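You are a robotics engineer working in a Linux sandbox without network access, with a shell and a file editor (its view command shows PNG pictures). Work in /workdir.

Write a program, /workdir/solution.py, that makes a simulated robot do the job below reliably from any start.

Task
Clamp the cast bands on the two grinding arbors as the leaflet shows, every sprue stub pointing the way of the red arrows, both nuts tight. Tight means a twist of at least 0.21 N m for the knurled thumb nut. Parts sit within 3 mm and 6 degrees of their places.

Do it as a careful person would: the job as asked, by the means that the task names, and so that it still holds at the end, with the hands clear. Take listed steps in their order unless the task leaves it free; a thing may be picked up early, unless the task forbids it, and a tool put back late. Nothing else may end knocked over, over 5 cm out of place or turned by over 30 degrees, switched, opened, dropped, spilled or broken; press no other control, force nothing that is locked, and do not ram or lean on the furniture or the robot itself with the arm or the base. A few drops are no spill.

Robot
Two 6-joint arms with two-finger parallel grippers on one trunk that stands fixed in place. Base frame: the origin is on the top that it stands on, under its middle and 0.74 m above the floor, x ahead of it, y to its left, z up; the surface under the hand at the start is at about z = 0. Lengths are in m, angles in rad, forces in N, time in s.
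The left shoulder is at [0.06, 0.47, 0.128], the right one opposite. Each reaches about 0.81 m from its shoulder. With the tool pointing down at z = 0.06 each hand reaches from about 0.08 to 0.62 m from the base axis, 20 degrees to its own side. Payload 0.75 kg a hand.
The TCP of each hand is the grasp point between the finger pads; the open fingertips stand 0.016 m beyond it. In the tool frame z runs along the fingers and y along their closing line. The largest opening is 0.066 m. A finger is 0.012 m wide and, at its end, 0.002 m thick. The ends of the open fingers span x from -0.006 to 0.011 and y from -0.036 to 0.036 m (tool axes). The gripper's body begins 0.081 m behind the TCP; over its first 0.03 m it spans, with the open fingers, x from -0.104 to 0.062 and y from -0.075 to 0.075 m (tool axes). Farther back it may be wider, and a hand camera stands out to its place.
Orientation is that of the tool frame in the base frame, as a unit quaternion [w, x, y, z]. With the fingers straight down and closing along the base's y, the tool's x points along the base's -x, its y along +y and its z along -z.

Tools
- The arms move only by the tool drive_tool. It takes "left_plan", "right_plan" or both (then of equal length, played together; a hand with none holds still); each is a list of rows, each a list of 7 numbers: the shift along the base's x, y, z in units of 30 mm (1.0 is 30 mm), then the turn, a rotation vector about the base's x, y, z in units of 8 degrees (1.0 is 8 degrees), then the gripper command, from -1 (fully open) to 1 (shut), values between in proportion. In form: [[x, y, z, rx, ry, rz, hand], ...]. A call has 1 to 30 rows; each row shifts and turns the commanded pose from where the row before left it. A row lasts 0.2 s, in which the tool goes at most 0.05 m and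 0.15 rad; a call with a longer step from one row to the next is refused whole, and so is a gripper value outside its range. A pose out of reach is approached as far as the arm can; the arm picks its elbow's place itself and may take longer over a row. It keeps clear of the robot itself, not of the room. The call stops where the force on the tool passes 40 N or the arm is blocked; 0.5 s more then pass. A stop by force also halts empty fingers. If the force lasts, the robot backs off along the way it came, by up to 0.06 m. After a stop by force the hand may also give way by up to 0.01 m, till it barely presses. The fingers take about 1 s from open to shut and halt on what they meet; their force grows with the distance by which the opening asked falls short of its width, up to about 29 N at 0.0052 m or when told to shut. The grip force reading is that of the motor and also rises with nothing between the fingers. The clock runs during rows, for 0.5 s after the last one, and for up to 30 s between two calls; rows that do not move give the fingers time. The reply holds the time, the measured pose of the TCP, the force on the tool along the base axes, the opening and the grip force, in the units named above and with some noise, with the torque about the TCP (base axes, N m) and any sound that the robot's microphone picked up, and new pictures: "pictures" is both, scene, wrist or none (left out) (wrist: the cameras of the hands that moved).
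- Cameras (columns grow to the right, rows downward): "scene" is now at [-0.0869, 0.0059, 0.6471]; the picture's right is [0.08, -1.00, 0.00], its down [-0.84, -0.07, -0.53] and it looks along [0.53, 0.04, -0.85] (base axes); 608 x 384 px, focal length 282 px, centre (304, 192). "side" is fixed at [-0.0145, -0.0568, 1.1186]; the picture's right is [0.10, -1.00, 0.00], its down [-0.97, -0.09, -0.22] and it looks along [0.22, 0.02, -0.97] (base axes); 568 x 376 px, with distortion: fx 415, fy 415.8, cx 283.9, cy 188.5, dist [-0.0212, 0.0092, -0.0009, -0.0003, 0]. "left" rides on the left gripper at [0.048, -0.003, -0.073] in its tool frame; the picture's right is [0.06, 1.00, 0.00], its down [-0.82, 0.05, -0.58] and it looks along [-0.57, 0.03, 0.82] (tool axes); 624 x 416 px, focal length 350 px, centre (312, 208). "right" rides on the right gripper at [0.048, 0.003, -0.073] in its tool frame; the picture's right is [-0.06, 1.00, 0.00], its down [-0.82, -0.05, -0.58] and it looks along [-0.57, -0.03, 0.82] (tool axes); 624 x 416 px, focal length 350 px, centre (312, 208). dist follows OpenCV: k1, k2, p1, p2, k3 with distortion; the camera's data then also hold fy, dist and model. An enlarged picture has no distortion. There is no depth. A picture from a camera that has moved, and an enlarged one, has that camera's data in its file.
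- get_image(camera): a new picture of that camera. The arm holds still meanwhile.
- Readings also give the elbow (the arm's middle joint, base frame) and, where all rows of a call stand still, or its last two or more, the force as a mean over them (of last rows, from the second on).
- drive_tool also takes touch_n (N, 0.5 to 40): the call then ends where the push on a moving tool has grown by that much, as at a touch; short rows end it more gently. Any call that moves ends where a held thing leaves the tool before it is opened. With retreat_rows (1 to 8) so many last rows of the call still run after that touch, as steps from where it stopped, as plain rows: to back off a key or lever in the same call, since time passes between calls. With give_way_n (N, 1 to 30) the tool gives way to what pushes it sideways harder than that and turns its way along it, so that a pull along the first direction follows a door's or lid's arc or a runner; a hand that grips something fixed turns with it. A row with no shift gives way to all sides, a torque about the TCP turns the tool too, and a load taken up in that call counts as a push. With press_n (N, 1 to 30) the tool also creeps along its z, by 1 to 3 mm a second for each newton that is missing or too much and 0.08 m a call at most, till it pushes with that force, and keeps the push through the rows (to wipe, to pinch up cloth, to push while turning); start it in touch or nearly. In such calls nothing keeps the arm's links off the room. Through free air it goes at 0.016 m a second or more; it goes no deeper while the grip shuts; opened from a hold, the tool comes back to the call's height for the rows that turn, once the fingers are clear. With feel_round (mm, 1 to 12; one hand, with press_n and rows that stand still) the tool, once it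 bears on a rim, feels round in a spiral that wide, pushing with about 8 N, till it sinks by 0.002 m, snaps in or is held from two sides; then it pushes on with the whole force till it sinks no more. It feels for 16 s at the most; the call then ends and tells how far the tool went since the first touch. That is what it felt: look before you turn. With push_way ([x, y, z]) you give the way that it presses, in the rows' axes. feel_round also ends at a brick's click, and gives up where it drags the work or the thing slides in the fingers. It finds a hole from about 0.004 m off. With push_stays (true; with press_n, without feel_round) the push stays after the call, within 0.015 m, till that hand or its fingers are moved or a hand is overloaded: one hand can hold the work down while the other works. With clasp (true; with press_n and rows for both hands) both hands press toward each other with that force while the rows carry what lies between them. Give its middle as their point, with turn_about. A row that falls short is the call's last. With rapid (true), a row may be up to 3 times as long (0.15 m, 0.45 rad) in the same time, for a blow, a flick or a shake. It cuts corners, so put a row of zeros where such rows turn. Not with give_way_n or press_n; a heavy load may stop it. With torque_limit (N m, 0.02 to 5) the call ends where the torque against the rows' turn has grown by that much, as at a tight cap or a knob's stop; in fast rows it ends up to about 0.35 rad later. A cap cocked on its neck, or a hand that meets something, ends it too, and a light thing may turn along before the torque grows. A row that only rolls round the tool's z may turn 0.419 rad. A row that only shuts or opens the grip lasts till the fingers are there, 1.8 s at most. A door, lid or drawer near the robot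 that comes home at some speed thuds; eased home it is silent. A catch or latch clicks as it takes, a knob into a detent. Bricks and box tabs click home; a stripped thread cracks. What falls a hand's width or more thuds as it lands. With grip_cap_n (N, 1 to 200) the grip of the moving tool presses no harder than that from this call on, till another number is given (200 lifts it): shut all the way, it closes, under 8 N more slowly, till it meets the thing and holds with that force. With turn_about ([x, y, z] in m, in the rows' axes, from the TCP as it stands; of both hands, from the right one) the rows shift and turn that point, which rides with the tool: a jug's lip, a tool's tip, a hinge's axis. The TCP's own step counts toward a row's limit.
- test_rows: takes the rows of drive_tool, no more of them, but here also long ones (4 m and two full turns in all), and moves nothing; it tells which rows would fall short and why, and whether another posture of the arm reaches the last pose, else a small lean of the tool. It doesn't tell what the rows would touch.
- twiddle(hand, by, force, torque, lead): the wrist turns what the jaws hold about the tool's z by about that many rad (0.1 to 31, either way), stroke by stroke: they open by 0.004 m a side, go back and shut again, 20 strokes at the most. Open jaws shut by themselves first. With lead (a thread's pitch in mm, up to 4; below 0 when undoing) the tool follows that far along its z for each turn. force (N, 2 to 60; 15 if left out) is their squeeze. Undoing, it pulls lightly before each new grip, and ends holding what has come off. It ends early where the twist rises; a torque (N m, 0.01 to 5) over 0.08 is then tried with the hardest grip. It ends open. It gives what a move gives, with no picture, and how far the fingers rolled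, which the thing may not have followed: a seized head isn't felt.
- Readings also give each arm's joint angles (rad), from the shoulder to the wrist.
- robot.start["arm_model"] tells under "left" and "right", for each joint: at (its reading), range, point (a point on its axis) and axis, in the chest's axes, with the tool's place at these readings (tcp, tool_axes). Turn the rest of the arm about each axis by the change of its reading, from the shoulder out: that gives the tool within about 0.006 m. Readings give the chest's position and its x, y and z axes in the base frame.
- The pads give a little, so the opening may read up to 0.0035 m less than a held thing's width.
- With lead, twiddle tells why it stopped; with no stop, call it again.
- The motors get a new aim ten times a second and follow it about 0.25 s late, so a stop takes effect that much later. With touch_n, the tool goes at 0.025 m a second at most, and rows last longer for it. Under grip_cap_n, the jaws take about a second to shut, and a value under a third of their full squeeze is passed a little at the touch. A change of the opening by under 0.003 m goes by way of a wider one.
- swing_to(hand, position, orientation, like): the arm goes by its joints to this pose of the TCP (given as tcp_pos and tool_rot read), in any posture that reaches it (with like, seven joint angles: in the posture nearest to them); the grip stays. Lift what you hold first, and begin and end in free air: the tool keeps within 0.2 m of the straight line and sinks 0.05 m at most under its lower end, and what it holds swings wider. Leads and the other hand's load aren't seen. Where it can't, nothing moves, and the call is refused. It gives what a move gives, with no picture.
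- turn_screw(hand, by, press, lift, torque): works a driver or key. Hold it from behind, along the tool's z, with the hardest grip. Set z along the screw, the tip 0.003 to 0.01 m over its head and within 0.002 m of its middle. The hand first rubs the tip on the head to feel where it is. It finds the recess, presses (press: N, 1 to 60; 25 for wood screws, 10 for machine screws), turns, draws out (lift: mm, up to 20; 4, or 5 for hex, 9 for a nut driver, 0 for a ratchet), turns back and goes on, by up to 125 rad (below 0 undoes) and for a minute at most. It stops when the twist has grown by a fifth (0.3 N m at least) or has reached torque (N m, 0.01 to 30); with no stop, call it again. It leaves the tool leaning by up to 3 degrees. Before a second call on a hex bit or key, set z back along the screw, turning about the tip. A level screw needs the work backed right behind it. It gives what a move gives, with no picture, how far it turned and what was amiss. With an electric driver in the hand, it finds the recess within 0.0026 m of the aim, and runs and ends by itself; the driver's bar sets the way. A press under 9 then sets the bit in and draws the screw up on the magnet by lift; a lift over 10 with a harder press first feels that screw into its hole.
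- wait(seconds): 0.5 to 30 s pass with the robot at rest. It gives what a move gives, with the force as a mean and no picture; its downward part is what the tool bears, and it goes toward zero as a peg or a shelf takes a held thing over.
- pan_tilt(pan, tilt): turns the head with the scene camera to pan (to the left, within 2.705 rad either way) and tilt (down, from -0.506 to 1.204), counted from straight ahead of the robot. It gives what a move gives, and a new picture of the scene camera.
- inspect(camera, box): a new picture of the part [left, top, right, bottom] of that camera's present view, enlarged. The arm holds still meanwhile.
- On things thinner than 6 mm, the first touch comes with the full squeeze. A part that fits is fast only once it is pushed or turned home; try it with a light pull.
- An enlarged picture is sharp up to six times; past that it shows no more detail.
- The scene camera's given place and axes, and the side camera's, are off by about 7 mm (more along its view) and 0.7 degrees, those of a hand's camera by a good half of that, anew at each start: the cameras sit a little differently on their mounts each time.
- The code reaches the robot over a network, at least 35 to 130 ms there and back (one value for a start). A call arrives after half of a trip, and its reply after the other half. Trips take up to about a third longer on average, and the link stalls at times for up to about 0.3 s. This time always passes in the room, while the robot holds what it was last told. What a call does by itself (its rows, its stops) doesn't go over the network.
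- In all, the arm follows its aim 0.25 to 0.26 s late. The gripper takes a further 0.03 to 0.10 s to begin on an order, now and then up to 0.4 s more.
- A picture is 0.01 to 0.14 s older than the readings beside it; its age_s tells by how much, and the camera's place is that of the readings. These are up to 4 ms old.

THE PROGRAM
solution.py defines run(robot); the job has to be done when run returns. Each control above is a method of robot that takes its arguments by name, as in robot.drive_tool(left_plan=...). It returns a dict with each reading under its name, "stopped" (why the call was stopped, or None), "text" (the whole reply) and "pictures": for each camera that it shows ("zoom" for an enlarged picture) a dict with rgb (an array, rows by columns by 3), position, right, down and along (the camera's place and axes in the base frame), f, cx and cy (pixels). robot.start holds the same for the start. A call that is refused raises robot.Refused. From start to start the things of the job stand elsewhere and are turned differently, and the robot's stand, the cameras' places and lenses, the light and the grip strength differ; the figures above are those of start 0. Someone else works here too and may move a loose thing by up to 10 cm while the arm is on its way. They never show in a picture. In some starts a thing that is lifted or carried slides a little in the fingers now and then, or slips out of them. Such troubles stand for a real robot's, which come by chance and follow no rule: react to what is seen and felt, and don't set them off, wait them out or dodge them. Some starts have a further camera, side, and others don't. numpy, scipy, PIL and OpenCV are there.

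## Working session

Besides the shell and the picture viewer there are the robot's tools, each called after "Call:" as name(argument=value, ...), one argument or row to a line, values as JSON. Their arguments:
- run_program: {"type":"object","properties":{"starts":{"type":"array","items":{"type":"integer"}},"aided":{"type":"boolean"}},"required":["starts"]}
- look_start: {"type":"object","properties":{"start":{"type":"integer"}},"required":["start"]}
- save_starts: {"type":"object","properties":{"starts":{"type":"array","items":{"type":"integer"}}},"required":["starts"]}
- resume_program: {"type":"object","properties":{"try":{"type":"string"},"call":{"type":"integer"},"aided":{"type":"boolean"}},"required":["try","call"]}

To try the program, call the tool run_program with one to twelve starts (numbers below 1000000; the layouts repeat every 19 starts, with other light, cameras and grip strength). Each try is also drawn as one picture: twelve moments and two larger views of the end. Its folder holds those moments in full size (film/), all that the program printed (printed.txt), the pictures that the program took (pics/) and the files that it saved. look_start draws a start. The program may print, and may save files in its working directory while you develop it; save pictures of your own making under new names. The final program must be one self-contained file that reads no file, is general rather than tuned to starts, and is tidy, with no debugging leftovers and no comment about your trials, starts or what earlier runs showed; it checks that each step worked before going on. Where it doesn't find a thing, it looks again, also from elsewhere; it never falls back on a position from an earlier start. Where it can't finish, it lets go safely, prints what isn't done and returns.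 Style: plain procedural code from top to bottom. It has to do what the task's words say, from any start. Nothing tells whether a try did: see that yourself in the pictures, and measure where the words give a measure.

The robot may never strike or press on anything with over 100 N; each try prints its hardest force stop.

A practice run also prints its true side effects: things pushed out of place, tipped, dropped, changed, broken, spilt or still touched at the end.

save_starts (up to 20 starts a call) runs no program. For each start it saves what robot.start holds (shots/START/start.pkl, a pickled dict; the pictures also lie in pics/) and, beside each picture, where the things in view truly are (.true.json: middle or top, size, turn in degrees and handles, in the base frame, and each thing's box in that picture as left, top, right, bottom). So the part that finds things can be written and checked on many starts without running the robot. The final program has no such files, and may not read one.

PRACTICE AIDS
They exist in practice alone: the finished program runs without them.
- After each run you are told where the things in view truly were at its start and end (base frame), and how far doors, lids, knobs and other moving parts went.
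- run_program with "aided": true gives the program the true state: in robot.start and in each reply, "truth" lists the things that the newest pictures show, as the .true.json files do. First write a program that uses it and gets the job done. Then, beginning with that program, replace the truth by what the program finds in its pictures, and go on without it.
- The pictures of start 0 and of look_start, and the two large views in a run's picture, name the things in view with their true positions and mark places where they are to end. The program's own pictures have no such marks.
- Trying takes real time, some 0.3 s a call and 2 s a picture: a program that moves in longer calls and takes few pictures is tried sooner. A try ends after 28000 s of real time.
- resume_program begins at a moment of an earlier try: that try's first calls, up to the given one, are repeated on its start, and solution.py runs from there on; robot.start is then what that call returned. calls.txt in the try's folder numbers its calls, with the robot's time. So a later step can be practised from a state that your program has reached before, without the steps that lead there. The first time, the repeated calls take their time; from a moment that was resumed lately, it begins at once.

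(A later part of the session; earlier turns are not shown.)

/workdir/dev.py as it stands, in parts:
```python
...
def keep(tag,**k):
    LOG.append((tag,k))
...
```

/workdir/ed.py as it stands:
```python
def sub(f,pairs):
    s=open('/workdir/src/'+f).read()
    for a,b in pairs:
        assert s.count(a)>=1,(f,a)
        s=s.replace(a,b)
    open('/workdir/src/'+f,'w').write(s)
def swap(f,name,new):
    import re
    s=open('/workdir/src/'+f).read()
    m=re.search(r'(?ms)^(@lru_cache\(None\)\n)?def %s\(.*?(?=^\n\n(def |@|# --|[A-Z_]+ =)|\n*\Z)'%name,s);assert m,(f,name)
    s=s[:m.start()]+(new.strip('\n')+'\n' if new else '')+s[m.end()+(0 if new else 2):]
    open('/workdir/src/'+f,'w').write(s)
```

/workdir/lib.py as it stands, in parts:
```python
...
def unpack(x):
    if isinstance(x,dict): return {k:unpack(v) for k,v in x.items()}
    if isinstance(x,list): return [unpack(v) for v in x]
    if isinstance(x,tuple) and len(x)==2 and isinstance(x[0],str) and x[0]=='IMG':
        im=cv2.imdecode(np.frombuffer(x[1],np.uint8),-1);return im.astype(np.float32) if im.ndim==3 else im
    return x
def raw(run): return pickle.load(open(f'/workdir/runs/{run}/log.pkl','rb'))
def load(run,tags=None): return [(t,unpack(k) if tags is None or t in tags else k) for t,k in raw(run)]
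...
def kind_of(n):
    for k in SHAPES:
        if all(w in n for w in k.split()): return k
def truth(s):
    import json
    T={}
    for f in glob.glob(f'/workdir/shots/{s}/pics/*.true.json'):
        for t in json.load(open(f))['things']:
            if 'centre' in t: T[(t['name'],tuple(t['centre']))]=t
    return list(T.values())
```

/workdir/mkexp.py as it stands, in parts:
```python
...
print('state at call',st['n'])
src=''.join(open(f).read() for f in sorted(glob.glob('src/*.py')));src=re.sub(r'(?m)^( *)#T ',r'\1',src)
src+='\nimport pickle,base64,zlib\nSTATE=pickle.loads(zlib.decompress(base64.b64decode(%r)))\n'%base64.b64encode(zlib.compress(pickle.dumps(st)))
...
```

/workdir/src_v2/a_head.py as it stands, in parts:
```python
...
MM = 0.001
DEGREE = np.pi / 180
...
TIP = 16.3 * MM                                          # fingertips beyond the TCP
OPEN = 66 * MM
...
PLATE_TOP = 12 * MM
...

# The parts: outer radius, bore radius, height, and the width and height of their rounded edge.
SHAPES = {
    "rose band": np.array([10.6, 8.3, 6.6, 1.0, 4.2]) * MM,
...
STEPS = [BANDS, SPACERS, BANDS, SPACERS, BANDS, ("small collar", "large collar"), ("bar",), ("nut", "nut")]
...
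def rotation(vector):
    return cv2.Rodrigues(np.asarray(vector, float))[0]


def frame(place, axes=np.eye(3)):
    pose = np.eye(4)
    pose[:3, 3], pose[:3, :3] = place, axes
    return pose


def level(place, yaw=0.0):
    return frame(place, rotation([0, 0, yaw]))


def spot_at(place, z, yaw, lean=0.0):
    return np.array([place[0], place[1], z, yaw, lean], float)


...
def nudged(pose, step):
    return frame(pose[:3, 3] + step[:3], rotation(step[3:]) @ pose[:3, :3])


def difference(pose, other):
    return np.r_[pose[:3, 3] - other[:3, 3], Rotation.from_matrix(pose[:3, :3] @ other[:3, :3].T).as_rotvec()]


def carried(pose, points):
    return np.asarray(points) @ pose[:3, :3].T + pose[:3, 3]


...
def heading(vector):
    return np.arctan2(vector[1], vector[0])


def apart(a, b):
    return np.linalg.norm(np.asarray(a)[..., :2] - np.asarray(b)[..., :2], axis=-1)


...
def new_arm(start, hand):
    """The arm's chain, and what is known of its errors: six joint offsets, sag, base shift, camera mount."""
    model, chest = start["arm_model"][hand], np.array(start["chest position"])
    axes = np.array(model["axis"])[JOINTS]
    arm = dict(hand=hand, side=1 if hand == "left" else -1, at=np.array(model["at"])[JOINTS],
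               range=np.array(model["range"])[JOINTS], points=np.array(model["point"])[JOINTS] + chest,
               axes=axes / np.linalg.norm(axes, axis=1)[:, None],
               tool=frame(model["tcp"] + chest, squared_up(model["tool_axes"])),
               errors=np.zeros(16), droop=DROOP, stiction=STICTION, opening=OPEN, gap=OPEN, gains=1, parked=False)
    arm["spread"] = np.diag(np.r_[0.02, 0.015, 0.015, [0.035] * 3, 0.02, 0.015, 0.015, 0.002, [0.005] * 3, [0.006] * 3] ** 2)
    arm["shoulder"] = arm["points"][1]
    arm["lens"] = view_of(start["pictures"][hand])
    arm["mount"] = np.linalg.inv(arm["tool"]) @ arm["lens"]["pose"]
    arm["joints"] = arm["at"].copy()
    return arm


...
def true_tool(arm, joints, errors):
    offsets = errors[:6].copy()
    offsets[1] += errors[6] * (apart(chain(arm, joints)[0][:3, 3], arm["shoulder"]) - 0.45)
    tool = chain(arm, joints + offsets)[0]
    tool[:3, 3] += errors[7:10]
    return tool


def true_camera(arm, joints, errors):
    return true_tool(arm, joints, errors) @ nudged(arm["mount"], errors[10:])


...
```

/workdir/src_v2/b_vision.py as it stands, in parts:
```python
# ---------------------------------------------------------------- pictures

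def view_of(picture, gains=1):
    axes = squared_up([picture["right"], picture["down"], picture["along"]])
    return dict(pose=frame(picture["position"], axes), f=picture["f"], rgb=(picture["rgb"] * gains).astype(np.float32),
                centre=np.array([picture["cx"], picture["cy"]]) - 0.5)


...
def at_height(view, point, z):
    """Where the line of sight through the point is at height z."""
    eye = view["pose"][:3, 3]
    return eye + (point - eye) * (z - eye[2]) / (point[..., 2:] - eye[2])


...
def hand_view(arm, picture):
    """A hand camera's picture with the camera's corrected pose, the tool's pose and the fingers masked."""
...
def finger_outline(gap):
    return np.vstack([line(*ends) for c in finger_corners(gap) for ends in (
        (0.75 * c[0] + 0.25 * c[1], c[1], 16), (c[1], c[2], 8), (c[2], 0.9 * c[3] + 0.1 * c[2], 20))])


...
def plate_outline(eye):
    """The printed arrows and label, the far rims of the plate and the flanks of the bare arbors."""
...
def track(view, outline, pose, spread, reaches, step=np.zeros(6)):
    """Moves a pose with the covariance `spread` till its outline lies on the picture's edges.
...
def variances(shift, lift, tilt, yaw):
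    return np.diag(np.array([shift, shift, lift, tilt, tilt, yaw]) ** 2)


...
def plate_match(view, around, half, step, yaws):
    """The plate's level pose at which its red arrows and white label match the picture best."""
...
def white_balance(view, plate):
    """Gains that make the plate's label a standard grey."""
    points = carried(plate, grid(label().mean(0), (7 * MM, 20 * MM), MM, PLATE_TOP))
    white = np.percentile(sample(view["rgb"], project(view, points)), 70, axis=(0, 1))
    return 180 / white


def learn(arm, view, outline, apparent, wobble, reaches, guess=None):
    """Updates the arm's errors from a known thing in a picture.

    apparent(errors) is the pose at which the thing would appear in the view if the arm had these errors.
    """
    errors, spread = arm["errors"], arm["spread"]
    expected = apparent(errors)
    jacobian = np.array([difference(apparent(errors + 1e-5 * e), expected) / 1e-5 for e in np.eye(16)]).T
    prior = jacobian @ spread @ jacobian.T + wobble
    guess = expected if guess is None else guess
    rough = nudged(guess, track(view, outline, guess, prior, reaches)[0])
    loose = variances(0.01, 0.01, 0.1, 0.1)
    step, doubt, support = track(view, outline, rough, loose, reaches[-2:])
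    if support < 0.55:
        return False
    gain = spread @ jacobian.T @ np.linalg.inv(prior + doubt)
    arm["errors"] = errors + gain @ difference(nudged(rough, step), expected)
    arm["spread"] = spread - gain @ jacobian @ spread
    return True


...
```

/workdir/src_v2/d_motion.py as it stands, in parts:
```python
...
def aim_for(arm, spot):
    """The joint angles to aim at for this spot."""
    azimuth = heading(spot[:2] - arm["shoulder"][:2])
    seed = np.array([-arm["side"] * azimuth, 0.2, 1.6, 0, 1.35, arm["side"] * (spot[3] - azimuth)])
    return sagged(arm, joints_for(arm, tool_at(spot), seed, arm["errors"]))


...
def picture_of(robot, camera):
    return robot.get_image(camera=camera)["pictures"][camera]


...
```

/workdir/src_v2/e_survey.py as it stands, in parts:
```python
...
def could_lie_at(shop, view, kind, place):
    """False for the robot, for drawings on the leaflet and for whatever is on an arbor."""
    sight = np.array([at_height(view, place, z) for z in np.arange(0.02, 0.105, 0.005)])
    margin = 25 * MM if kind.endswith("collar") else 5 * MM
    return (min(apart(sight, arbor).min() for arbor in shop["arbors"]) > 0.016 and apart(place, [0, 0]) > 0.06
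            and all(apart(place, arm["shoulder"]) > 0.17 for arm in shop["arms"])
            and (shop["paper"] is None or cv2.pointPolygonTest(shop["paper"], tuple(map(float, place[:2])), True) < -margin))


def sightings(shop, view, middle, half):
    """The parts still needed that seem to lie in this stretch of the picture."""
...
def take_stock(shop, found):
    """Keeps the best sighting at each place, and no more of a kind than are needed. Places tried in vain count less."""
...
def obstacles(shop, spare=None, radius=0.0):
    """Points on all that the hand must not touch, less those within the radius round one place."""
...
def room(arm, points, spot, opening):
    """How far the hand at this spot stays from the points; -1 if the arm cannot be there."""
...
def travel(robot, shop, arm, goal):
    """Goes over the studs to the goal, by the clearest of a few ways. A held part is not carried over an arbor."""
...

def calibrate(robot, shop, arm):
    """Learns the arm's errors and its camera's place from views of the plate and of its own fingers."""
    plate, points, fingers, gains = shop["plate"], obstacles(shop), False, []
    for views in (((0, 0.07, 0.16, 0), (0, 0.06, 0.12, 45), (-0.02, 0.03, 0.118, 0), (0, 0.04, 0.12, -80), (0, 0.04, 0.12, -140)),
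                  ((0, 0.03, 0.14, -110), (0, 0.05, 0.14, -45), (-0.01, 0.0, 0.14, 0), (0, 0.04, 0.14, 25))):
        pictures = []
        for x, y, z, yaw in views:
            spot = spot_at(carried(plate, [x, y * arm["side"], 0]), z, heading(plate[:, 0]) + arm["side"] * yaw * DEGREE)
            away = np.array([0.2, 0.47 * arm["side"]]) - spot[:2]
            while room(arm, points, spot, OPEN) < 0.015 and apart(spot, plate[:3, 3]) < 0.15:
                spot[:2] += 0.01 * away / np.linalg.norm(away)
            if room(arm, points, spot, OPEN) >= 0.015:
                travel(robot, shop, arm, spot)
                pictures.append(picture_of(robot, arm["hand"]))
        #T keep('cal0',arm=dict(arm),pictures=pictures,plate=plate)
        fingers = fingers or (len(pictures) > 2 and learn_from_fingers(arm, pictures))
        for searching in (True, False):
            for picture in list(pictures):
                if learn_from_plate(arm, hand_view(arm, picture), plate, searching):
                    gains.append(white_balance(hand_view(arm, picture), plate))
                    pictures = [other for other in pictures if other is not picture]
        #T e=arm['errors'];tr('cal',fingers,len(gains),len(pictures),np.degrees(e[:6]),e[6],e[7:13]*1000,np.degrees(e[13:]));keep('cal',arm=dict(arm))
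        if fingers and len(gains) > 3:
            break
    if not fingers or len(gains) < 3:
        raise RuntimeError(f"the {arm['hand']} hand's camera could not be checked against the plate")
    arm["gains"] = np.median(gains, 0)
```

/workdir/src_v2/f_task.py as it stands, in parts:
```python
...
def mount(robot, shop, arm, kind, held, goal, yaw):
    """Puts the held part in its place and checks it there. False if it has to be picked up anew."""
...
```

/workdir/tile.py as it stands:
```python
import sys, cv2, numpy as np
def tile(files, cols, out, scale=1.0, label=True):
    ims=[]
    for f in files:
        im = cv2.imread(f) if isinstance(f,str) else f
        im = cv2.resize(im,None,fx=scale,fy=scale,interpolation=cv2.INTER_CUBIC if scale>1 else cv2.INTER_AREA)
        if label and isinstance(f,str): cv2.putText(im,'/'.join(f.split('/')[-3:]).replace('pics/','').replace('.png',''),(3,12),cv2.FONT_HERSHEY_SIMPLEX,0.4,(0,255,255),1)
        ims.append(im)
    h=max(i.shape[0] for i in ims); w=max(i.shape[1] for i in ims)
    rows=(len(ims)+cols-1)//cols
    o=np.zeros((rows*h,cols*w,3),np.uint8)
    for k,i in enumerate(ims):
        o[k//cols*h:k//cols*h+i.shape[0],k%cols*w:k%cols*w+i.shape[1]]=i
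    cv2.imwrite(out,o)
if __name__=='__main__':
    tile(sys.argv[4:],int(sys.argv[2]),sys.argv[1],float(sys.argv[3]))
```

View /workdir/v/a.png

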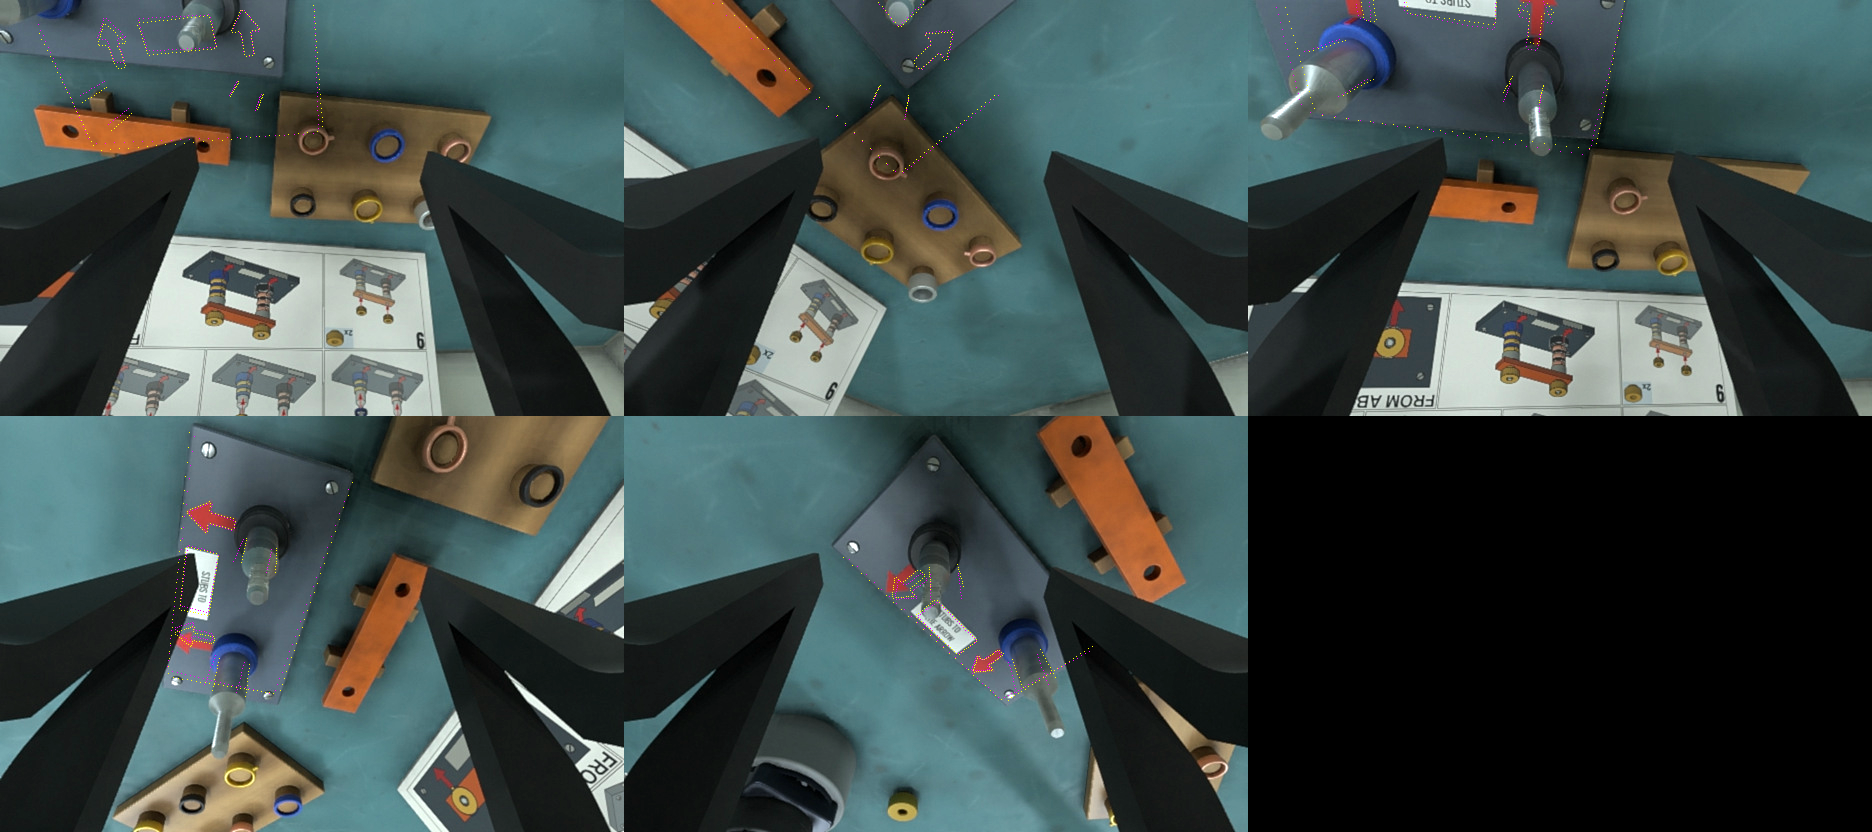

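```bash
cd /workdir && cat > /tmp/e1.py <<'E'
from ed import *
s=open('/workdir/src/b_vision.py').read()
i=s.index('def learn(arm, view')
s=s[:i]+'''# ---------------------------------------------------------------- learning an arm's errors

def evidence_from(view, outline, guesses, reaches, wobble, apparent):
    """A known thing's best fit in a picture. apparent(errors) tells where it would appear if the arm had these errors."""
    fits = []
    for guess in guesses:
        rough = nudged(guess, track(view, outline, guess, variances(8 * MM, 6 * MM, 0.03, 0.03), reaches)[0])
        step, doubt, support = track(view, outline, rough, variances(0.01, 0.01, 0.1, 0.1), reaches[-2:])
        fits.append(dict(pose=nudged(rough, step), firmness=np.linalg.inv(doubt + wobble), support=support, apparent=apparent))
    return max(fits, key=lambda fit: fit["support"])


def plate_evidence(arm, picture, plate, searching):
    view, guesses = hand_view(arm, picture), [plate]
    if searching:
        match = plate_match(view, plate[:3, 3], (0.11, 0.13), MM, heading(plate[:, 0]) + np.arange(-8, 9, 2) * DEGREE)
        middle = np.array([-0.03, 0, PLATE_TOP])
        for z, *tilt in product((0, -6 * MM, 6 * MM), (0, -0.06, 0.06), (0, -0.06, 0.06)):
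            axes = rotation([*tilt, 0]) @ match[:3, :3]
            guesses.append(frame(at_height(view, carried(match, middle), PLATE_TOP + z) - axes @ middle, axes))
    return evidence_from(view, plate_outline(carried(np.linalg.inv(guesses[-1]), view["pose"][:3, 3])), guesses,
                         (4, 3, 2, 1.5, 1, 1), variances(0.4 * MM, 0.4 * MM, 0.003, 0.003),
                         lambda errors: view["pose"] @ np.linalg.inv(true_camera(arm, view["joints"], errors)) @ plate)


def finger_evidence(arm, pictures):
    """The fingers stay sharp in the mean of several pictures, while the background blurs."""
    view = dict(view_of(pictures[0]), pose=arm["mount"], rgb=np.mean([one["rgb"] for one in pictures], 0).astype(np.float32))
    guesses = [level(shift) for shift in product((0, -4 * MM, 4 * MM), repeat=3)]
    return evidence_from(view, finger_outline(arm["gap"]), guesses, (5, 4, 3, 2, 1, 0.5, 0.5),
                         variances(0.2 * MM, 0.3 * MM, 0.003, 0.003),
                         lambda errors: arm["mount"] @ np.linalg.inv(nudged(arm["mount"], errors[10:])))


def likeliest_errors(evidence):
    """The arm's errors that explain all the evidence best, and how badly each piece then fits."""
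    errors = np.zeros(16)
    for _ in range(4):
        firmness, pull, misfits = np.diag(LEEWAY ** -2), -errors / LEEWAY ** 2, []
        for piece in evidence:
            expected = piece["apparent"](errors)
            jacobian = np.array([difference(piece["apparent"](errors + 1e-5 * e), expected) / 1e-5 for e in np.eye(16)]).T
            miss = difference(piece["pose"], expected)
            firmness += jacobian.T @ piece["firmness"] @ jacobian
            pull += jacobian.T @ piece["firmness"] @ miss
            misfits.append(miss @ piece["firmness"] @ miss)
        errors = errors + np.linalg.solve(firmness, pull)
    return errors, misfits


def learn_errors(arm, pictures, plate):
    """Fits the arm's errors to its fingers and to the plate in these pictures. Gives the pictures that agree."""
    fingers, good = finger_evidence(arm, pictures), []
    for searching in (True, False, False) if fingers["support"] > 0.55 else ():
        good = [dict(plate_evidence(arm, picture, plate, searching), picture=picture) for picture in pictures]
        #T tr('supports',fingers['support'],np.round([g['support'] for g in good],2))
        good = [piece for piece in good if piece["support"] > 0.66]
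        while good:
            errors, misfits = likeliest_errors(good + [fingers])
            #T tr('misfits',np.round(misfits,1))
            if max(misfits) < 25:
                arm["errors"] = errors
                break
            good.pop(np.argmax(misfits[:-1]))
    return [piece["picture"] for piece in good]


'''
open('/workdir/src/b_vision.py','w').write(s)
sub('a_head.py',[('''    arm["spread"] = np.diag(np.r_[0.02, 0.015, 0.015, [0.035] * 3, 0.02, 0.015, 0.015, 0.002, [0.005] * 3, [0.006] * 3] ** 2)
''',''),('''REACH = ''','''# How large an arm's errors tend to be: six joint offsets, sag, base shift, shift and turn of the camera's mount.
LEEWAY = np.r_[0.02, 0.015, 0.015, [0.035] * 3, 0.02, 0.015, 0.015, 0.002, [0.005] * 3, [0.006] * 3]
REACH = '''),('''"""The arm's chain, and what is known of its errors: six joint offsets, sag, base shift, camera mount."""''','''"""The arm's chain, its camera, and what is known of its errors."""''')])
E
python3 /tmp/e1.py 2>&1 || PYTHONPATH=. python3 /tmp/e1.py
cat > c2.py <<'E'
import lib,re,glob,sys,time
from lib import *
src=re.sub(r'(?m)^( *)#T ',r'\1',open('src/b_vision.py').read());TR=[]
def tr(*a): TR.append(a)
exec(src)
for run in sys.argv[1:]:
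    L=load(run,['cal0']);C={}
    for t,k in L:
        if t=='cal0': C.setdefault(k['arm']['hand'],[]).append(k)
    old={k['arm']['hand']:k['arm']['errors'] for t,k in L if t=='cal'}
    for h,ks in C.items():
        arm=ks[0]['arm'];pics=sum((k['pictures'] for k in ks),[]);TR.clear();t0=time.process_time()
        g=learn_errors(arm,pics,ks[0]['plate'])
        S=[a for a in TR if a[0]=='supports'];M=[a for a in TR if a[0]=='misfits']
        P=ks[0]['plate'][:3,3];d=[]
        for off in ([0,.042,.07],[0,-.042,.07],[0,.2*arm['side'],.02]):
            q=aim_for(arm,spot_at(P+off,off[2],0));d.append(np.linalg.norm(carried(true_tool(arm,q,arm['errors']),[0,0,TIP])-carried(true_tool(arm,q,old[h]),[0,0,TIP]))*1000)
        print(run[:3],run[9:],h[0],len(g),'%.2f'%S[0][1],S[0][2],S[-1][2],len(M),M[-1][1],'change',np.round(d,1),'%.1fs'%(time.process_time()-t0))
E
ls runs | tail -32 | tr '\n' ' '; python3 c2.py $(ls runs | grep -E '^(016|018|019)')
```

```text
009_start0 010_start0 011_start0 012_start0 013_start0 014_start0 014_start1 014_start3 015_start0 016_start1 016_start12 016_start16 016_start18 016_start4 016_start8 017_start1 018_start0 018_start10 018_start11 018_start13 018_start2 018_start5 018_start6 018_start7 019_start1 019_start14 019_start15 019_start16 019_start17 019_start19 019_start4 019_start8 016 1 l 5 0.78 [0.44 0.34 0.92 0.87 0.9 ] [0.74 0.85 0.9  0.91 0.93] 3 [ 4.1 10.4  0.8  1.6  2.2  2. ] change [0.3 0.7 1.3] 2.3s
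016 1 r 5 0.83 [0.93 0.29 0.9  0.84 0.84] [0.93 0.92 0.9  0.91 0.87] 3 [ 9.7 12.2  5.9  4.7  1.7  1.3] change [0.9 0.1 0.9] 2.3s
016 12 l 4 1.00 [0.42 0.25 0.81 0.89 0.86] [0.92 0.62 0.83 0.93 0.86] 3 [9.8 2.9 4.3 9.2 0.6] change [0.3 0.6 0.4] 2.2s
016 12 r 5 1.00 [0.77 0.4  0.87 0.81 0.82] [0.88 0.94 0.9  0.85 0.85] 3 [1.2 6.2 5.1 5.9 3.7 1.9] change [0.8 0.1 1.1] 2.3s
016 16 l 5 1.00 [0.89 0.91 0.87 0.8  0.88] [0.87 0.88 0.86 0.82 0.93] 3 [9.3 8.7 2.8 3.7 3.8 2.7] change [0.3 1.  2. ] 2.3s
016 16 r 5 1.00 [0.84 0.35 0.88 0.8  0.88] [0.84 0.79 0.88 0.83 0.88] 3 [4.5 7.  3.2 1.3 1.6 0.7] change [0.2 0.1 0.4] 2.3s
016 18 l 5 0.95 [0.37 0.39 0.86 0.86 0.9 ] [0.84 0.76 0.85 0.81 0.89] 3 [11.7 16.1  8.3  1.2 13.7  1.1] change [0.1 0.4 0.5] 2.2s
016 18 r 5 0.80 [0.79 0.44 0.84 0.86 0.82] [0.84 0.88 0.82 0.92 0.85] 3 [5.  4.6 4.  2.1 0.2 1.4] change [0.1 0.  0.1] 2.1s
016 4 l 5 0.89 [0.4  0.56 0.84 0.91 0.92] [0.89 0.67 0.89 0.91 0.92] 3 [13.2 17.3  6.5  0.9  3.6  1.2] change [0.1 0.5 0.6] 2.1s
016 4 r 5 0.85 [0.54 0.49 0.85 0.83 0.89] [0.86 0.97 0.91 0.88 0.91] 3 [2.9 4.9 2.6 0.6 2.  2. ] change [0.1 0.1 0.2] 2.1s
016 8 l 8 0.83 [0.18 0.26 0.62 0.85 0.69 0.92 0.87 0.84 0.33] [0.7  0.24 0.8  0.83 0.8  0.95 0.86 0.88 0.76] 4 [15.8  8.8  3.1 23.7  3.4  4.1  4.9  5.3  1.4] change [2.4 3.  3.1] 3.6s
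016 8 r 5 0.85 [0.85 0.6  0.87 0.82 0.8 ] [0.89 0.93 0.86 0.85 0.82] 3 [4.3 8.7 4.9 1.4 0.6 4.3] change [0.1 0.1 0.2] 2.1s
018 0 l 5 1.00 [0.8  0.79 0.88 0.91 0.87] [0.77 0.79 0.89 0.91 0.94] 3 [12.6  7.7  1.   2.1  3.   2.5] change [0.2 0.8 1.8] 2.2s
018 0 r 4 1.00 [0.82 0.18 0.83 0.83 0.88] [0.81 0.64 0.85 0.85 0.88] 3 [4.7 2.9 1.9 3.6 1.5] change [0.6 0.4 0.3] 2.1s
018 10 l 4 0.99 [0.4  0.31 0.84 0.94 0.89] [0.84 0.46 0.84 0.95 0.88] 3 [6.3 5.3 3.8 0.9 1.4] change [0.5 1.  0.6] 2.1s
018 10 r 5 0.84 [0.36 0.97 0.89 0.86 0.76] [0.88 0.96 0.88 0.86 0.79] 3 [0.7 5.6 2.  2.6 0.8 2.9] change [0.2 0.4 1.1] 2.1s
018 11 l 4 0.88 [0.23 0.24 0.82 0.88 0.86] [0.8  0.46 0.83 0.89 0.85] 3 [8.4 6.  2.6 3.2 0.8] change [0.3 1.1 1.2] 2.0s
018 11 r 5 0.93 [0.55 0.39 0.81 0.83 0.78] [0.87 0.93 0.82 0.89 0.86] 3 [5.9 3.3 4.6 2.1 0.3 0.5] change [0.3 0.1 0.4] 1.9s
018 13 l 4 1.00 [0.9  0.26 0.86 0.89 0.86] [0.87 0.65 0.87 0.9  0.88] 3 [12.3  5.1  6.8 11.9  2.2] change [0.3 1.7 1.8] 1.9s
018 13 r 5 0.91 [0.82 0.47 0.87 0.81 0.88] [0.87 0.95 0.86 0.88 0.91] 3 [1.  4.1 1.7 3.1 4.3 0.7] change [0.2 0.2 0.7] 2.0s
018 2 l 4 0.81 [0.31 0.16 0.79 0.87 0.85] [0.85 0.36 0.74 0.88 0.84] 3 [10.2  5.9  5.1  6.5  0.9] change [1.4 1.7 1. ] 2.0s
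018 2 r 9 0.95 [0.48 0.32 0.85 0.86 0.84 0.91 0.86 0.85 0.24] [0.89 0.89 0.87 0.91 0.82 0.94 0.92 0.86 0.94] 3 [ 4.8 11.   3.5  0.7  0.7  0.5  1.3  1.5  7.2  0.6] change [0.2 0.1 0.1] 3.6s
018 5 l 5 0.92 [0.86 0.68 0.92 0.88 0.92] [0.85 0.91 0.92 0.87 0.91] 4 [10.4 14.   6.2  2.6  9.6  1.9] change [0.2 0.3 0.7] 2.2s
018 5 r 5 0.95 [0.85 0.55 0.93 0.82 0.89] [0.82 0.98 0.92 0.89 0.9 ] 3 [2.9 9.2 3.3 2.4 1.9 1.4] change [0.2 0.  0.3] 2.1s
018 6 l 5 0.86 [0.58 0.42 0.85 0.9  0.9 ] [0.85 0.67 0.84 0.91 0.89] 3 [ 6.7  6.4 11.6  1.5  2.2  1.1] change [0.6 0.9 0.3] 2.1s
018 6 r 5 0.98 [0.54 0.64 0.85 0.83 0.78] [0.84 0.9  0.85 0.87 0.86] 3 [2.6 7.2 2.1 0.8 0.7 4. ] change [0.3 0.1 0.4] 2.2s
018 7 l 5 0.78 [0.51 0.5  0.85 0.86 0.76] [0.88 0.94 0.83 0.87 0.75] 4 [10.5  4.7  7.1 13.2 12.6  2.7] change [0.1 0.3 0.3] 2.2s
018 7 r 5 1.00 [0.47 0.51 0.81 0.85 0.78] [0.89 0.94 0.85 0.88 0.88] 3 [4.1 6.1 6.1 1.1 0.3 1.4] change [0.5 0.3 0.5] 2.1s
019 1 l 5 0.81 [0.25 0.31 0.92 0.87 0.89] [0.78 0.9  0.92 0.91 0.94] 3 [10.4 12.5  1.4  1.5  2.8  3.5] change [0.7 0.2 1.9] 2.2s
019 1 r 5 0.83 [0.91 0.26 0.91 0.83 0.87] [0.93 0.93 0.92 0.92 0.87] 3 [10.  11.6  4.1  1.1  1.2  1.3] change [1.2 0.2 0.5] 2.2s
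019 14 l 4 0.82 [0.32 0.28 0.79 0.87 0.81] [0.87 0.64 0.79 0.83 0.83] 3 [ 6.6  8.8  2.2 12.4  1.4] change [0.9 1.9 0.6] 2.1s
019 14 r 5 0.85 [0.24 0.21 0.87 0.86 0.79] [0.92 0.92 0.86 0.88 0.86] 4 [ 6.   8.2 12.6  4.1  3.5  3.5] change [0.7 0.3 0.8] 2.3s
019 15 l 5 1.00 [0.32 0.39 0.85 0.89 0.87] [0.87 0.86 0.84 0.87 0.85] 4 [10.3  5.8 12.1  7.8  9.1  1.8] change [0.6 0.5 0.9] 2.3s
019 15 r 5 0.89 [0.33 0.34 0.86 0.85 0.83] [0.9  0.67 0.86 0.87 0.87] 3 [3.8 7.  4.7 3.1 2.4 1.9] change [0.3 0.1 0.3] 2.2s
019 16 l 5 1.00 [0.86 0.97 0.88 0.84 0.86] [0.84 0.9  0.87 0.87 0.91] 3 [9.1 9.9 4.1 1.6 5.6 2.2] change [0.3 1.3 2.3] 2.2s
019 16 r 5 1.00 [0.84 0.33 0.88 0.82 0.84] [0.88 0.85 0.89 0.87 0.85] 3 [ 5.7 11.9  3.   1.5  1.1  1.1] change [0.2 0.  0.4] 2.2s
019 17 l 4 1.00 [0.32 0.34 0.79 0.9  0.9 ] [0.83 0.61 0.87 0.9  0.91] 3 [12.6  1.4  1.   2.2  1.2] change [0.2 0.2 0.5] 2.0s
019 17 r 5 1.00 [0.19 0.2  0.83 0.83 0.81] [0.81 1.   0.85 0.86 0.87] 3 [3.  3.8 5.9 1.3 4.1 2.2] change [0.6 0.2 1.1] 2.0s
019 19 l 4 0.89 [0.76 0.6  0.82 0.92 0.81] [0.76 0.8  0.83 0.92 0.83] 5 [10.5  4.4  1.5  1.9  2.4] change [0.2 0.8 1.6] 2.3s
019 19 r 5 0.98 [0.43 0.33 0.87 0.79 0.86] [0.83 0.76 0.9  0.85 0.87] 4 [4.4 3.3 3.1 1.7 3.  1.3] change [0.2 0.1 0.1] 2.2s
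019 4 l 4 0.88 [0.36 0.42 0.81 0.88 0.9 ] [0.85 0.65 0.86 0.88 0.95] 3 [13.9  3.2  0.2  4.6  0.8] change [0.4 0.3 0.9] 2.0s
019 4 r 5 0.86 [0.53 0.62 0.87 0.84 0.86] [0.87 0.98 0.93 0.88 0.89] 3 [3.4 7.6 3.9 0.8 1.9 1.2] change [0.3 0.1 0.5] 2.1s
019 8 l 7 0.83 [0.22 0.28 0.64 0.86 0.7  0.92 0.86 0.85 0.32] [0.7  0.25 0.78 0.85 0.81 0.93 0.88 0.91 0.78] 5 [21.1  2.8  3.6  1.9  4.9  6.3  4.6  0.5] change [5.8 7.3 5.2] 3.8s
019 8 r 5 0.85 [0.86 0.43 0.87 0.81 0.83] [0.93 0.96 0.87 0.86 0.83] 3 [3.7 8.7 6.  1.1 1.1 4.4] change [0.1 0.1 0.3] 2.2s
```

```bash
cd /workdir && cat > /tmp/a.py <<'E'
from lib import *
for s in range(19):
    T=[t for t in truth(s) if kind_of(t['name'])]
    P=np.array([t['centre'] for t in T])
    d=np.minimum(apart(P,[.06,.47]),apart(P,[.06,-.47]));i=d.argmin();j=apart(P,[0,0]).argmin()
    print(s,len(T),'%.3f'%d[i],T[i]['name'],P[i],'| mast %.3f'%apart(P[j],[0,0]),T[j]['name'],P[j],P[:,:2].min(0),P[:,:2].max(0))
E
PYTHONPATH=. python3 /tmp/a.py; cat q4.py
```

```text
from lib import *
import sys
from multiprocessing import Pool
def job(run):
    L=raw(run);it=[i for i,(t,k) in enumerate(L) if t=='truth'][0]
    shop=unpack([k for t,k in L[:it] if t=='shop'][-1]['shop']);shop['arms']=[dict(shoulder=np.array([0.06,s*0.47,0.128])) for s in(1,-1)]
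    tiles=[unpack(k) for t,k in L[:it] if t=='tile'][-6:];found=[]
    for k in tiles: found+=sightings(shop,k['view'],k['middle'],(0.17,0.18))
    take_stock(shop,found);off=L[it][1]['off'];out=[]
    T=[t for t in L[it][1]['t'] if kind_of(t['name']) and 'centre' in t]
    for t in T:
        kind=kind_of(t['name']);c=np.array(t['centre'])+off
        m=[p for p in shop['parts'] if p['kind']==kind and apart(p['pose'][:3,3],c)<0.025];a=[p['score'] for p in found if p['kind']==kind and apart(p['pose'][:3,3],c)<0.025]
        if not m or (10<t['tilt']<170 and len(sys.argv)>1): out.append('%s %s t%d z%d %s %.2f'%('ok' if m else 'MISS',kind,t['tilt'],c[2]*1000,np.round(c[:2]*1000),max(a,default=0)))
    for p in shop['parts']:
        if not any(kind_of(t['name'])==p['kind'] and apart(p['pose'][:3,3],np.array(t['centre'])+off)<0.025 for t in T): out.append('FALSE %s %s %.2f'%(p['kind'],np.round(p['pose'][:2,3]*1000),p['score']))
    return run[9:]+': '+'; '.join(out)
if __name__=='__main__':
    cv2.setNumThreads(1)
    for l in Pool(2).map(job,[r[5:] for r in sorted(glob.glob('runs/018_*'))],1): print(l)Traceback (most recent call last):
  File "/tmp/a.py", line 1, in <module>
    from lib import *
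  File "/workdir/lib.py", line 2, in <module>
    for _f in sorted(glob.glob('/workdir/src/[a-y]_*.py')): exec(compile(open(_f).read(),_f,'exec'))
                                                            ~~~~^^^^^^^^^^^^^^^^^^^^^^^^^^^^^^^^^^^^
  File "/workdir/src/a_head.py", line 11, in <module>
    import cv2
ModuleNotFoundError: No module named 'cv2'
```

```bash
cd /workdir && cp /tmp/a.py a1.py && python3 a1.py
```

```text
0 15 0.143 cast rose gold band [0.169 0.377 0.024] | mast 0.207 knurled thumb nut [ 0.133 -0.158  0.008] [ 0.133 -0.23 ] [0.327 0.377]
1 15 0.233 knurled thumb nut [ 0.058 -0.237  0.008] | mast 0.211 cast rose gold band [0.185 0.102 0.024] [ 0.058 -0.316] [0.385 0.225]
2 15 0.213 cast rose gold band [0.21  0.319 0.024] | mast 0.216 cast yellow gold band [ 0.181 -0.117  0.024] [ 0.151 -0.241] [0.399 0.332]
3 15 0.216 knurled thumb nut [ 0.087 -0.256  0.008] | mast 0.152 black spacer [0.088 0.124 0.024] [ 0.038 -0.272] [0.316 0.247]
4 15 0.246 large clamp collar [ 0.146 -0.24   0.028] | mast 0.166 cast yellow gold band [ 0.119 -0.116  0.024] [ 0.086 -0.24 ] [0.425 0.198]
5 15 0.237 cast yellow gold band [ 0.125 -0.242  0.024] | mast 0.152 knurled thumb nut [ 0.151 -0.013  0.008] [ 0.083 -0.252] [0.386 0.232]
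6 15 0.228 knurled thumb nut [0.173 0.272 0.008] | mast 0.173 cast yellow gold band [ 0.133 -0.111  0.024] [ 0.133 -0.218] [0.368 0.288]
7 15 0.297 cast rose gold band [0.156 0.189 0.024] | mast 0.160 cast rose gold band [0.135 0.085 0.024] [ 0.135 -0.349] [0.396 0.189]
8 15 0.200 knurled thumb nut [0.171 0.304 0.008] | mast 0.106 knurled thumb nut [ 0.028 -0.102  0.008] [ 0.028 -0.26 ] [0.357 0.304]
9 15 0.204 cast rose gold band [0.114 0.273 0.024] | mast 0.190 cast rose gold band [0.069 0.177 0.024] [ 0.069 -0.254] [0.29  0.273]
10 15 0.250 knurled thumb nut [0.142 0.234 0.008] | mast 0.204 cast yellow gold band [ 0.18  -0.097  0.024] [ 0.142 -0.219] [0.348 0.272]
11 15 0.312 cast yellow gold band [ 0.319 -0.296  0.024] | mast 0.145 knurled thumb nut [ 0.145 -0.012  0.008] [ 0.145 -0.296] [0.423 0.186]
12 15 0.220 cast yellow gold band [ 0.157 -0.273  0.024] | mast 0.100 knurled thumb nut [ 0.094 -0.035  0.008] [ 0.094 -0.273] [0.28  0.248]
13 15 0.199 cast yellow gold band [ 0.219 -0.35   0.024] | mast 0.277 cast rose gold band [0.262 0.089 0.024] [ 0.173 -0.35 ] [0.422 0.202]
14 15 0.193 cast yellow gold band [ 0.182 -0.321  0.024] | mast 0.142 knurled thumb nut [0.062 0.128 0.008] [ 0.062 -0.321] [0.316 0.227]
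15 15 0.218 cast yellow gold band [ 0.093 -0.255  0.024] | mast 0.169 cast yellow gold band [ 0.093 -0.141  0.024] [ 0.093 -0.255] [0.319 0.264]
16 15 0.162 cast yellow gold band [ 0.138 -0.328  0.024] | mast 0.128 cast rose gold band [0.066 0.11  0.024] [ 0.043 -0.328] [0.286 0.284]
17 15 0.188 knurled thumb nut [ 0.201 -0.345  0.008] | mast 0.184 cast rose gold band [0.15  0.107 0.024] [ 0.15  -0.345] [0.409 0.212]
18 15 0.190 cast rose gold band [0.115 0.288 0.024] | mast 0.179 cast yellow gold band [ 0.073 -0.163  0.024] [-0.049 -0.277] [0.233 0.288]
```

```bash
cd /workdir && cat > e2.py <<'E'
from ed import *
sub('e_survey.py',[('apart(place, arm["shoulder"]) > 0.17 for arm in shop["arms"])','apart(place, arm["shoulder"]) > 0.115 for arm in shop["arms"])')])
swap('e_survey.py','calibrate','''
def calibrate(robot, shop, arm):
    """Learns the arm's errors and its camera's place from views of the plate and of its own fingers."""
    plate, points, pictures = shop["plate"], obstacles(shop), []
    for views in CHECKING_VIEWS:
        for x, y, z, yaw in views:
            spot = spot_at(carried(plate, [x, y * arm["side"], 0]), z, heading(plate[:, 0]) + arm["side"] * yaw * DEGREE)
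            away = np.array([0.2, 0.47 * arm["side"]]) - spot[:2]
            while room(arm, points, spot, OPEN) < 0.015 and apart(spot, plate[:3, 3]) < 0.15:
                spot[:2] += 0.01 * away / np.linalg.norm(away)
            if room(arm, points, spot, OPEN) >= 0.015:
                travel(robot, shop, arm, spot)
                pictures.append(picture_of(robot, arm["hand"]))
        good = learn_errors(arm, pictures, plate) if pictures else []
        #T e=arm['errors'];tr('cal',len(good),len(pictures),np.degrees(e[:6]),e[6],e[7:13]*1000,np.degrees(e[13:]))
        if len(good) >= 6:
            break
    #T keep('cal0',arm=dict(arm),pictures=pictures,plate=plate)
    if len(good) < 3:
        raise RuntimeError(f"the {arm['hand']} hand's camera could not be checked against the plate")
    arm["gains"] = np.median([white_balance(hand_view(arm, picture), plate) for picture in good], 0)
''')
sub('a_head.py',[('''
# The parts: outer''','''# Rounds of spots from which a hand looks at the plate: x, y to the hand's own side, z, and yaw in degrees.
CHECKING_VIEWS = [[(-0.035, 0.04, 0.12, 0), (0, 0.04, 0.12, -80), (0, 0.04, 0.12, -140)],
                  [(-0.02, 0.03, 0.118, -45), (-0.025, -0.03, 0.118, -10), (-0.035, 0, 0.118, 35), (-0.025, 0.06, 0.16, 0)],
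                  [(0, 0.03, 0.14, -110), (0, 0.05, 0.14, -45), (-0.03, 0, 0.14, 0), (-0.03, 0.04, 0.14, 25)]]

# The parts: outer''')])
E
python3 e2.py; python3 q4.py; cat > q5.py <<'E'
from lib import *
import sys
from multiprocessing import Pool
def job(run):
    L=raw(run);it=[i for i,(t,k) in enumerate(L) if t=='shop'][0]
    shop=unpack(L[it][1]['shop']);shop['arms']=[dict(shoulder=np.array([0.06,s*0.47,0.128])) for s in(1,-1)];shop['misses']=[]
    shop['needed']=[k for s in STEPS for k in s]
    tiles=[unpack(k) for t,k in L[:it] if t=='tile'][-6:];found=[]
    for k in tiles: found+=sightings(shop,k['view'],k['middle'],(0.17,0.18))
    take_stock(shop,found);out=[]
    T=[t for t in truth(int(run[9:])) if kind_of(t['name']) and 'centre' in t]
    for t in T:
        kind=kind_of(t['name']);c=np.array(t['centre'])
        m=[p for p in shop['parts'] if p['kind']==kind and apart(p['pose'][:3,3],c)<0.025];a=[p['score'] for p in found if p['kind']==kind and apart(p['pose'][:3,3],c)<0.025]
        if not m: out.append('%s %s z%d %s %.2f'%('ok' if m else 'MISS',kind,c[2]*1000,np.round(c[:2]*1000),max(a,default=0)))
    for p in found:
        if p['score']>0.3 and not any(apart(p['pose'][:3,3],np.array(t['centre']))<0.025 for t in T): out.append('%s %s %s %.2f'%('FALSE' if any(p is q for q in shop['parts']) else 'f',p['kind'],np.round(p['pose'][:2,3]*1000),p['score']))
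    return run[9:]+': '+'; '.join(out)
if __name__=='__main__':
    cv2.setNumThreads(1)
    for l in Pool(2).map(job,sys.argv[1:],1): print(l)
E
python3 q5.py $(ls runs | grep -E '^(018|019)')
```

```text
0: MISS black spacer t0 z5 [ 191. -133.] 0.00; MISS nut t146 z16 [263.   5.] 0.00; MISS nut t0 z-729 [-300. -148.] 0.00; FALSE black spacer [ -92. -422.] 0.24
10: MISS black spacer t0 z26 [ 178. -133.] 0.26; FALSE black spacer [-100. -391.] 0.28
11: MISS black spacer t180 z17 [194. 102.] 0.00; FALSE rose band [ 368. -211.] 0.55; FALSE black spacer [ -96. -402.] 0.29
13: MISS blue spacer t116 z25 [251. 103.] 0.27
2: 
5: MISS black spacer t48 z24 [ 141. -173.] 0.21; FALSE black spacer [-111.  470.] 0.26
6: MISS rose band t180 z5 [275. -83.] 0.40
7: MISS small collar t90 z25 [237. 160.] 0.50; MISS large collar t38 z28 [ 414. -315.] 0.55; FALSE small collar [ 404. -315.] 0.58; FALSE large collar [237. 159.] 0.45
0: f small collar [164.  63.] 0.31; f large collar [ -95. -470.] 0.39; f small collar [ -97. -469.] 0.39
10: MISS black spacer z24 [ 169. -153.] 0.24; f large collar [233.  44.] 0.31; f small collar [232.  46.] 0.36; f small collar [233.  23.] 0.36; f yellow band [ 347. -144.] 0.46; f yellow band [ 347. -144.] 0.46; f large collar [-114.  405.] 0.32; f small collar [-114.  406.] 0.32; f small collar [232.  46.] 0.37; f small collar [233.  23.] 0.32; f large collar [-100. -438.] 0.34; f small collar [-102. -438.] 0.35
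11: MISS black spacer z24 [ 303. -242.] 0.27; f small collar [234. -11.] 0.30; f large collar [ -97. -450.] 0.32; f small collar [ -97. -449.] 0.33
13: f small collar [215. -42.] 0.33; f small collar [215. -19.] 0.36; f small collar [215. -42.] 0.33; f small collar [215. -19.] 0.34
2: f large collar [237.  86.] 0.34; f small collar [236.  86.] 0.36; f small collar [235.  64.] 0.30; f small collar [236.  86.] 0.33; f large collar [-92. 403.] 0.35; f large collar [-91. 366.] 0.31; f large collar [238.  86.] 0.34; f small collar [-91. 365.] 0.31; f small collar [-91. 404.] 0.34; f small collar [237.  86.] 0.36; f small collar [ -96. -187.] 0.31; f small collar [236.  86.] 0.32
5: f small collar [220. -35.] 0.33; f small collar [220. -12.] 0.32; f large collar [-112.  310.] 0.33; f large collar [-112.  395.] 0.34; f small collar [-111.  397.] 0.33; f small collar [-110.  308.] 0.32; f small collar [220. -35.] 0.32; f small collar [220. -12.] 0.32
6: f small collar [231.  14.] 0.30; f small collar [231.  36.] 0.33; f large collar [ -92. -183.] 0.32; f small collar [ -93. -184.] 0.35; f small collar [230.  36.] 0.34; f small collar [231.  14.] 0.32
7: f small collar [456. 218.] 0.45; f small collar [460. 132.] 0.39; f small collar [461. 114.] 0.38; f small collar [236. -49.] 0.34; f small collar [236. -27.] 0.35; f small collar [457. 195.] 0.40; f small collar [461. 117.] 0.38; f small collar [236. -50.] 0.33; f small collar [236. -27.] 0.34
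1: f small collar [218. -54.] 0.31; f small collar [218. -31.] 0.32; f small collar [217. -31.] 0.33; f large collar [ -95. -472.] 0.36; f small collar [ -96. -472.] 0.37
14: 
15: f large collar [ -92. -463.] 0.32
16: 
17: f small collar [458. 125.] 0.37; f small collar [225. -51.] 0.32; f small collar [226. -28.] 0.31; f small collar [457.  87.] 0.40; f small collar [226. -27.] 0.33; f large collar [-114. -462.] 0.32
19: f large collar [176.  53.] 0.30; f large collar [176.  71.] 0.33; f small collar [176.  51.] 0.31; f small collar [176.  72.] 0.34; f large collar [175.  51.] 0.30; f large collar [177.  71.] 0.31; f small collar [175.  49.] 0.35; f small collar [175.  72.] 0.35
4: f small collar [449. 183.] 0.42; f small collar [226. -53.] 0.34; f small collar [226. -30.] 0.34; f small collar [449. 183.] 0.42; f large collar [-99. 299.] 0.32; f large collar [-99. 320.] 0.31; f small collar [-99. 297.] 0.33; f small collar [-99. 324.] 0.32; f large collar [-97. 183.] 0.37; f small collar [-97. 185.] 0.40; f small collar [226. -53.] 0.32; f small collar [226. -30.] 0.31; f large collar [ -96. -467.] 0.38; f small collar [ -98. -466.] 0.36
8: f bar [304.  30.] 0.43; f bar [296.  30.] 0.34; f small collar [177.  29.] 0.31
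```

```bash
cd /workdir && grep -n -i "stopped\|thud\|sound" runs/019_*/trace.txt | grep -v "torque\|twist" | cut -c1-330 | head -20; for s in 1 4 14 15 16 17 19; do echo $s $(grep -c JAM runs/019_start$s/trace.txt) $(grep -c RESYNC runs/019_start$s/trace.txt) $(grep -E 'attempt [2-9]' runs/019_start$s/trace.txt | wc -l) $(grep -c ^stock runs/019_start$s/trace.txt) $(grep ^cpu runs/019_start$s/trace.txt); done
```

```text
runs/019_start8/trace.txt:458:  #385 543.0 drive l F [-1.1, 0.9, 1.2] T 0.02 gap 0.0204 25.7 stopped in row 4 (left hand): the force on the tool passed its limit at 53 N (the readings are from after the stop); the commanded pose is now the measured one | to [220.3  61.3  75.  -16.6   0. ] left [ -0.2   3.9 -22.    0.1   1.5]
runs/019_start8/trace.txt:459:  #386 545.5 drive l F [1.1, -1.6, 2.6] T 0.03 gap 0.0204 25.9 stopped in row 10 (left hand): the force on the tool passed its limit at 43 N (the readings are from after the stop); the commanded pose is now the measured one | to [220.3  61.3  56.8 -16.6   0. ] left [ -0.6   4.  -40.1  -0.1   2.1]
1 2 0 0 2 cpu 34.332
4 1 5 0 1 cpu 27.1351
14 0 4 0 1 cpu 22.1279
15 1 1 0 1 cpu 25.2652
16 0 1 0 3 cpu 35.7749
17 3 0 1 2 cpu 36.5191
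19 0 2 0 3 cpu 34.4123
```

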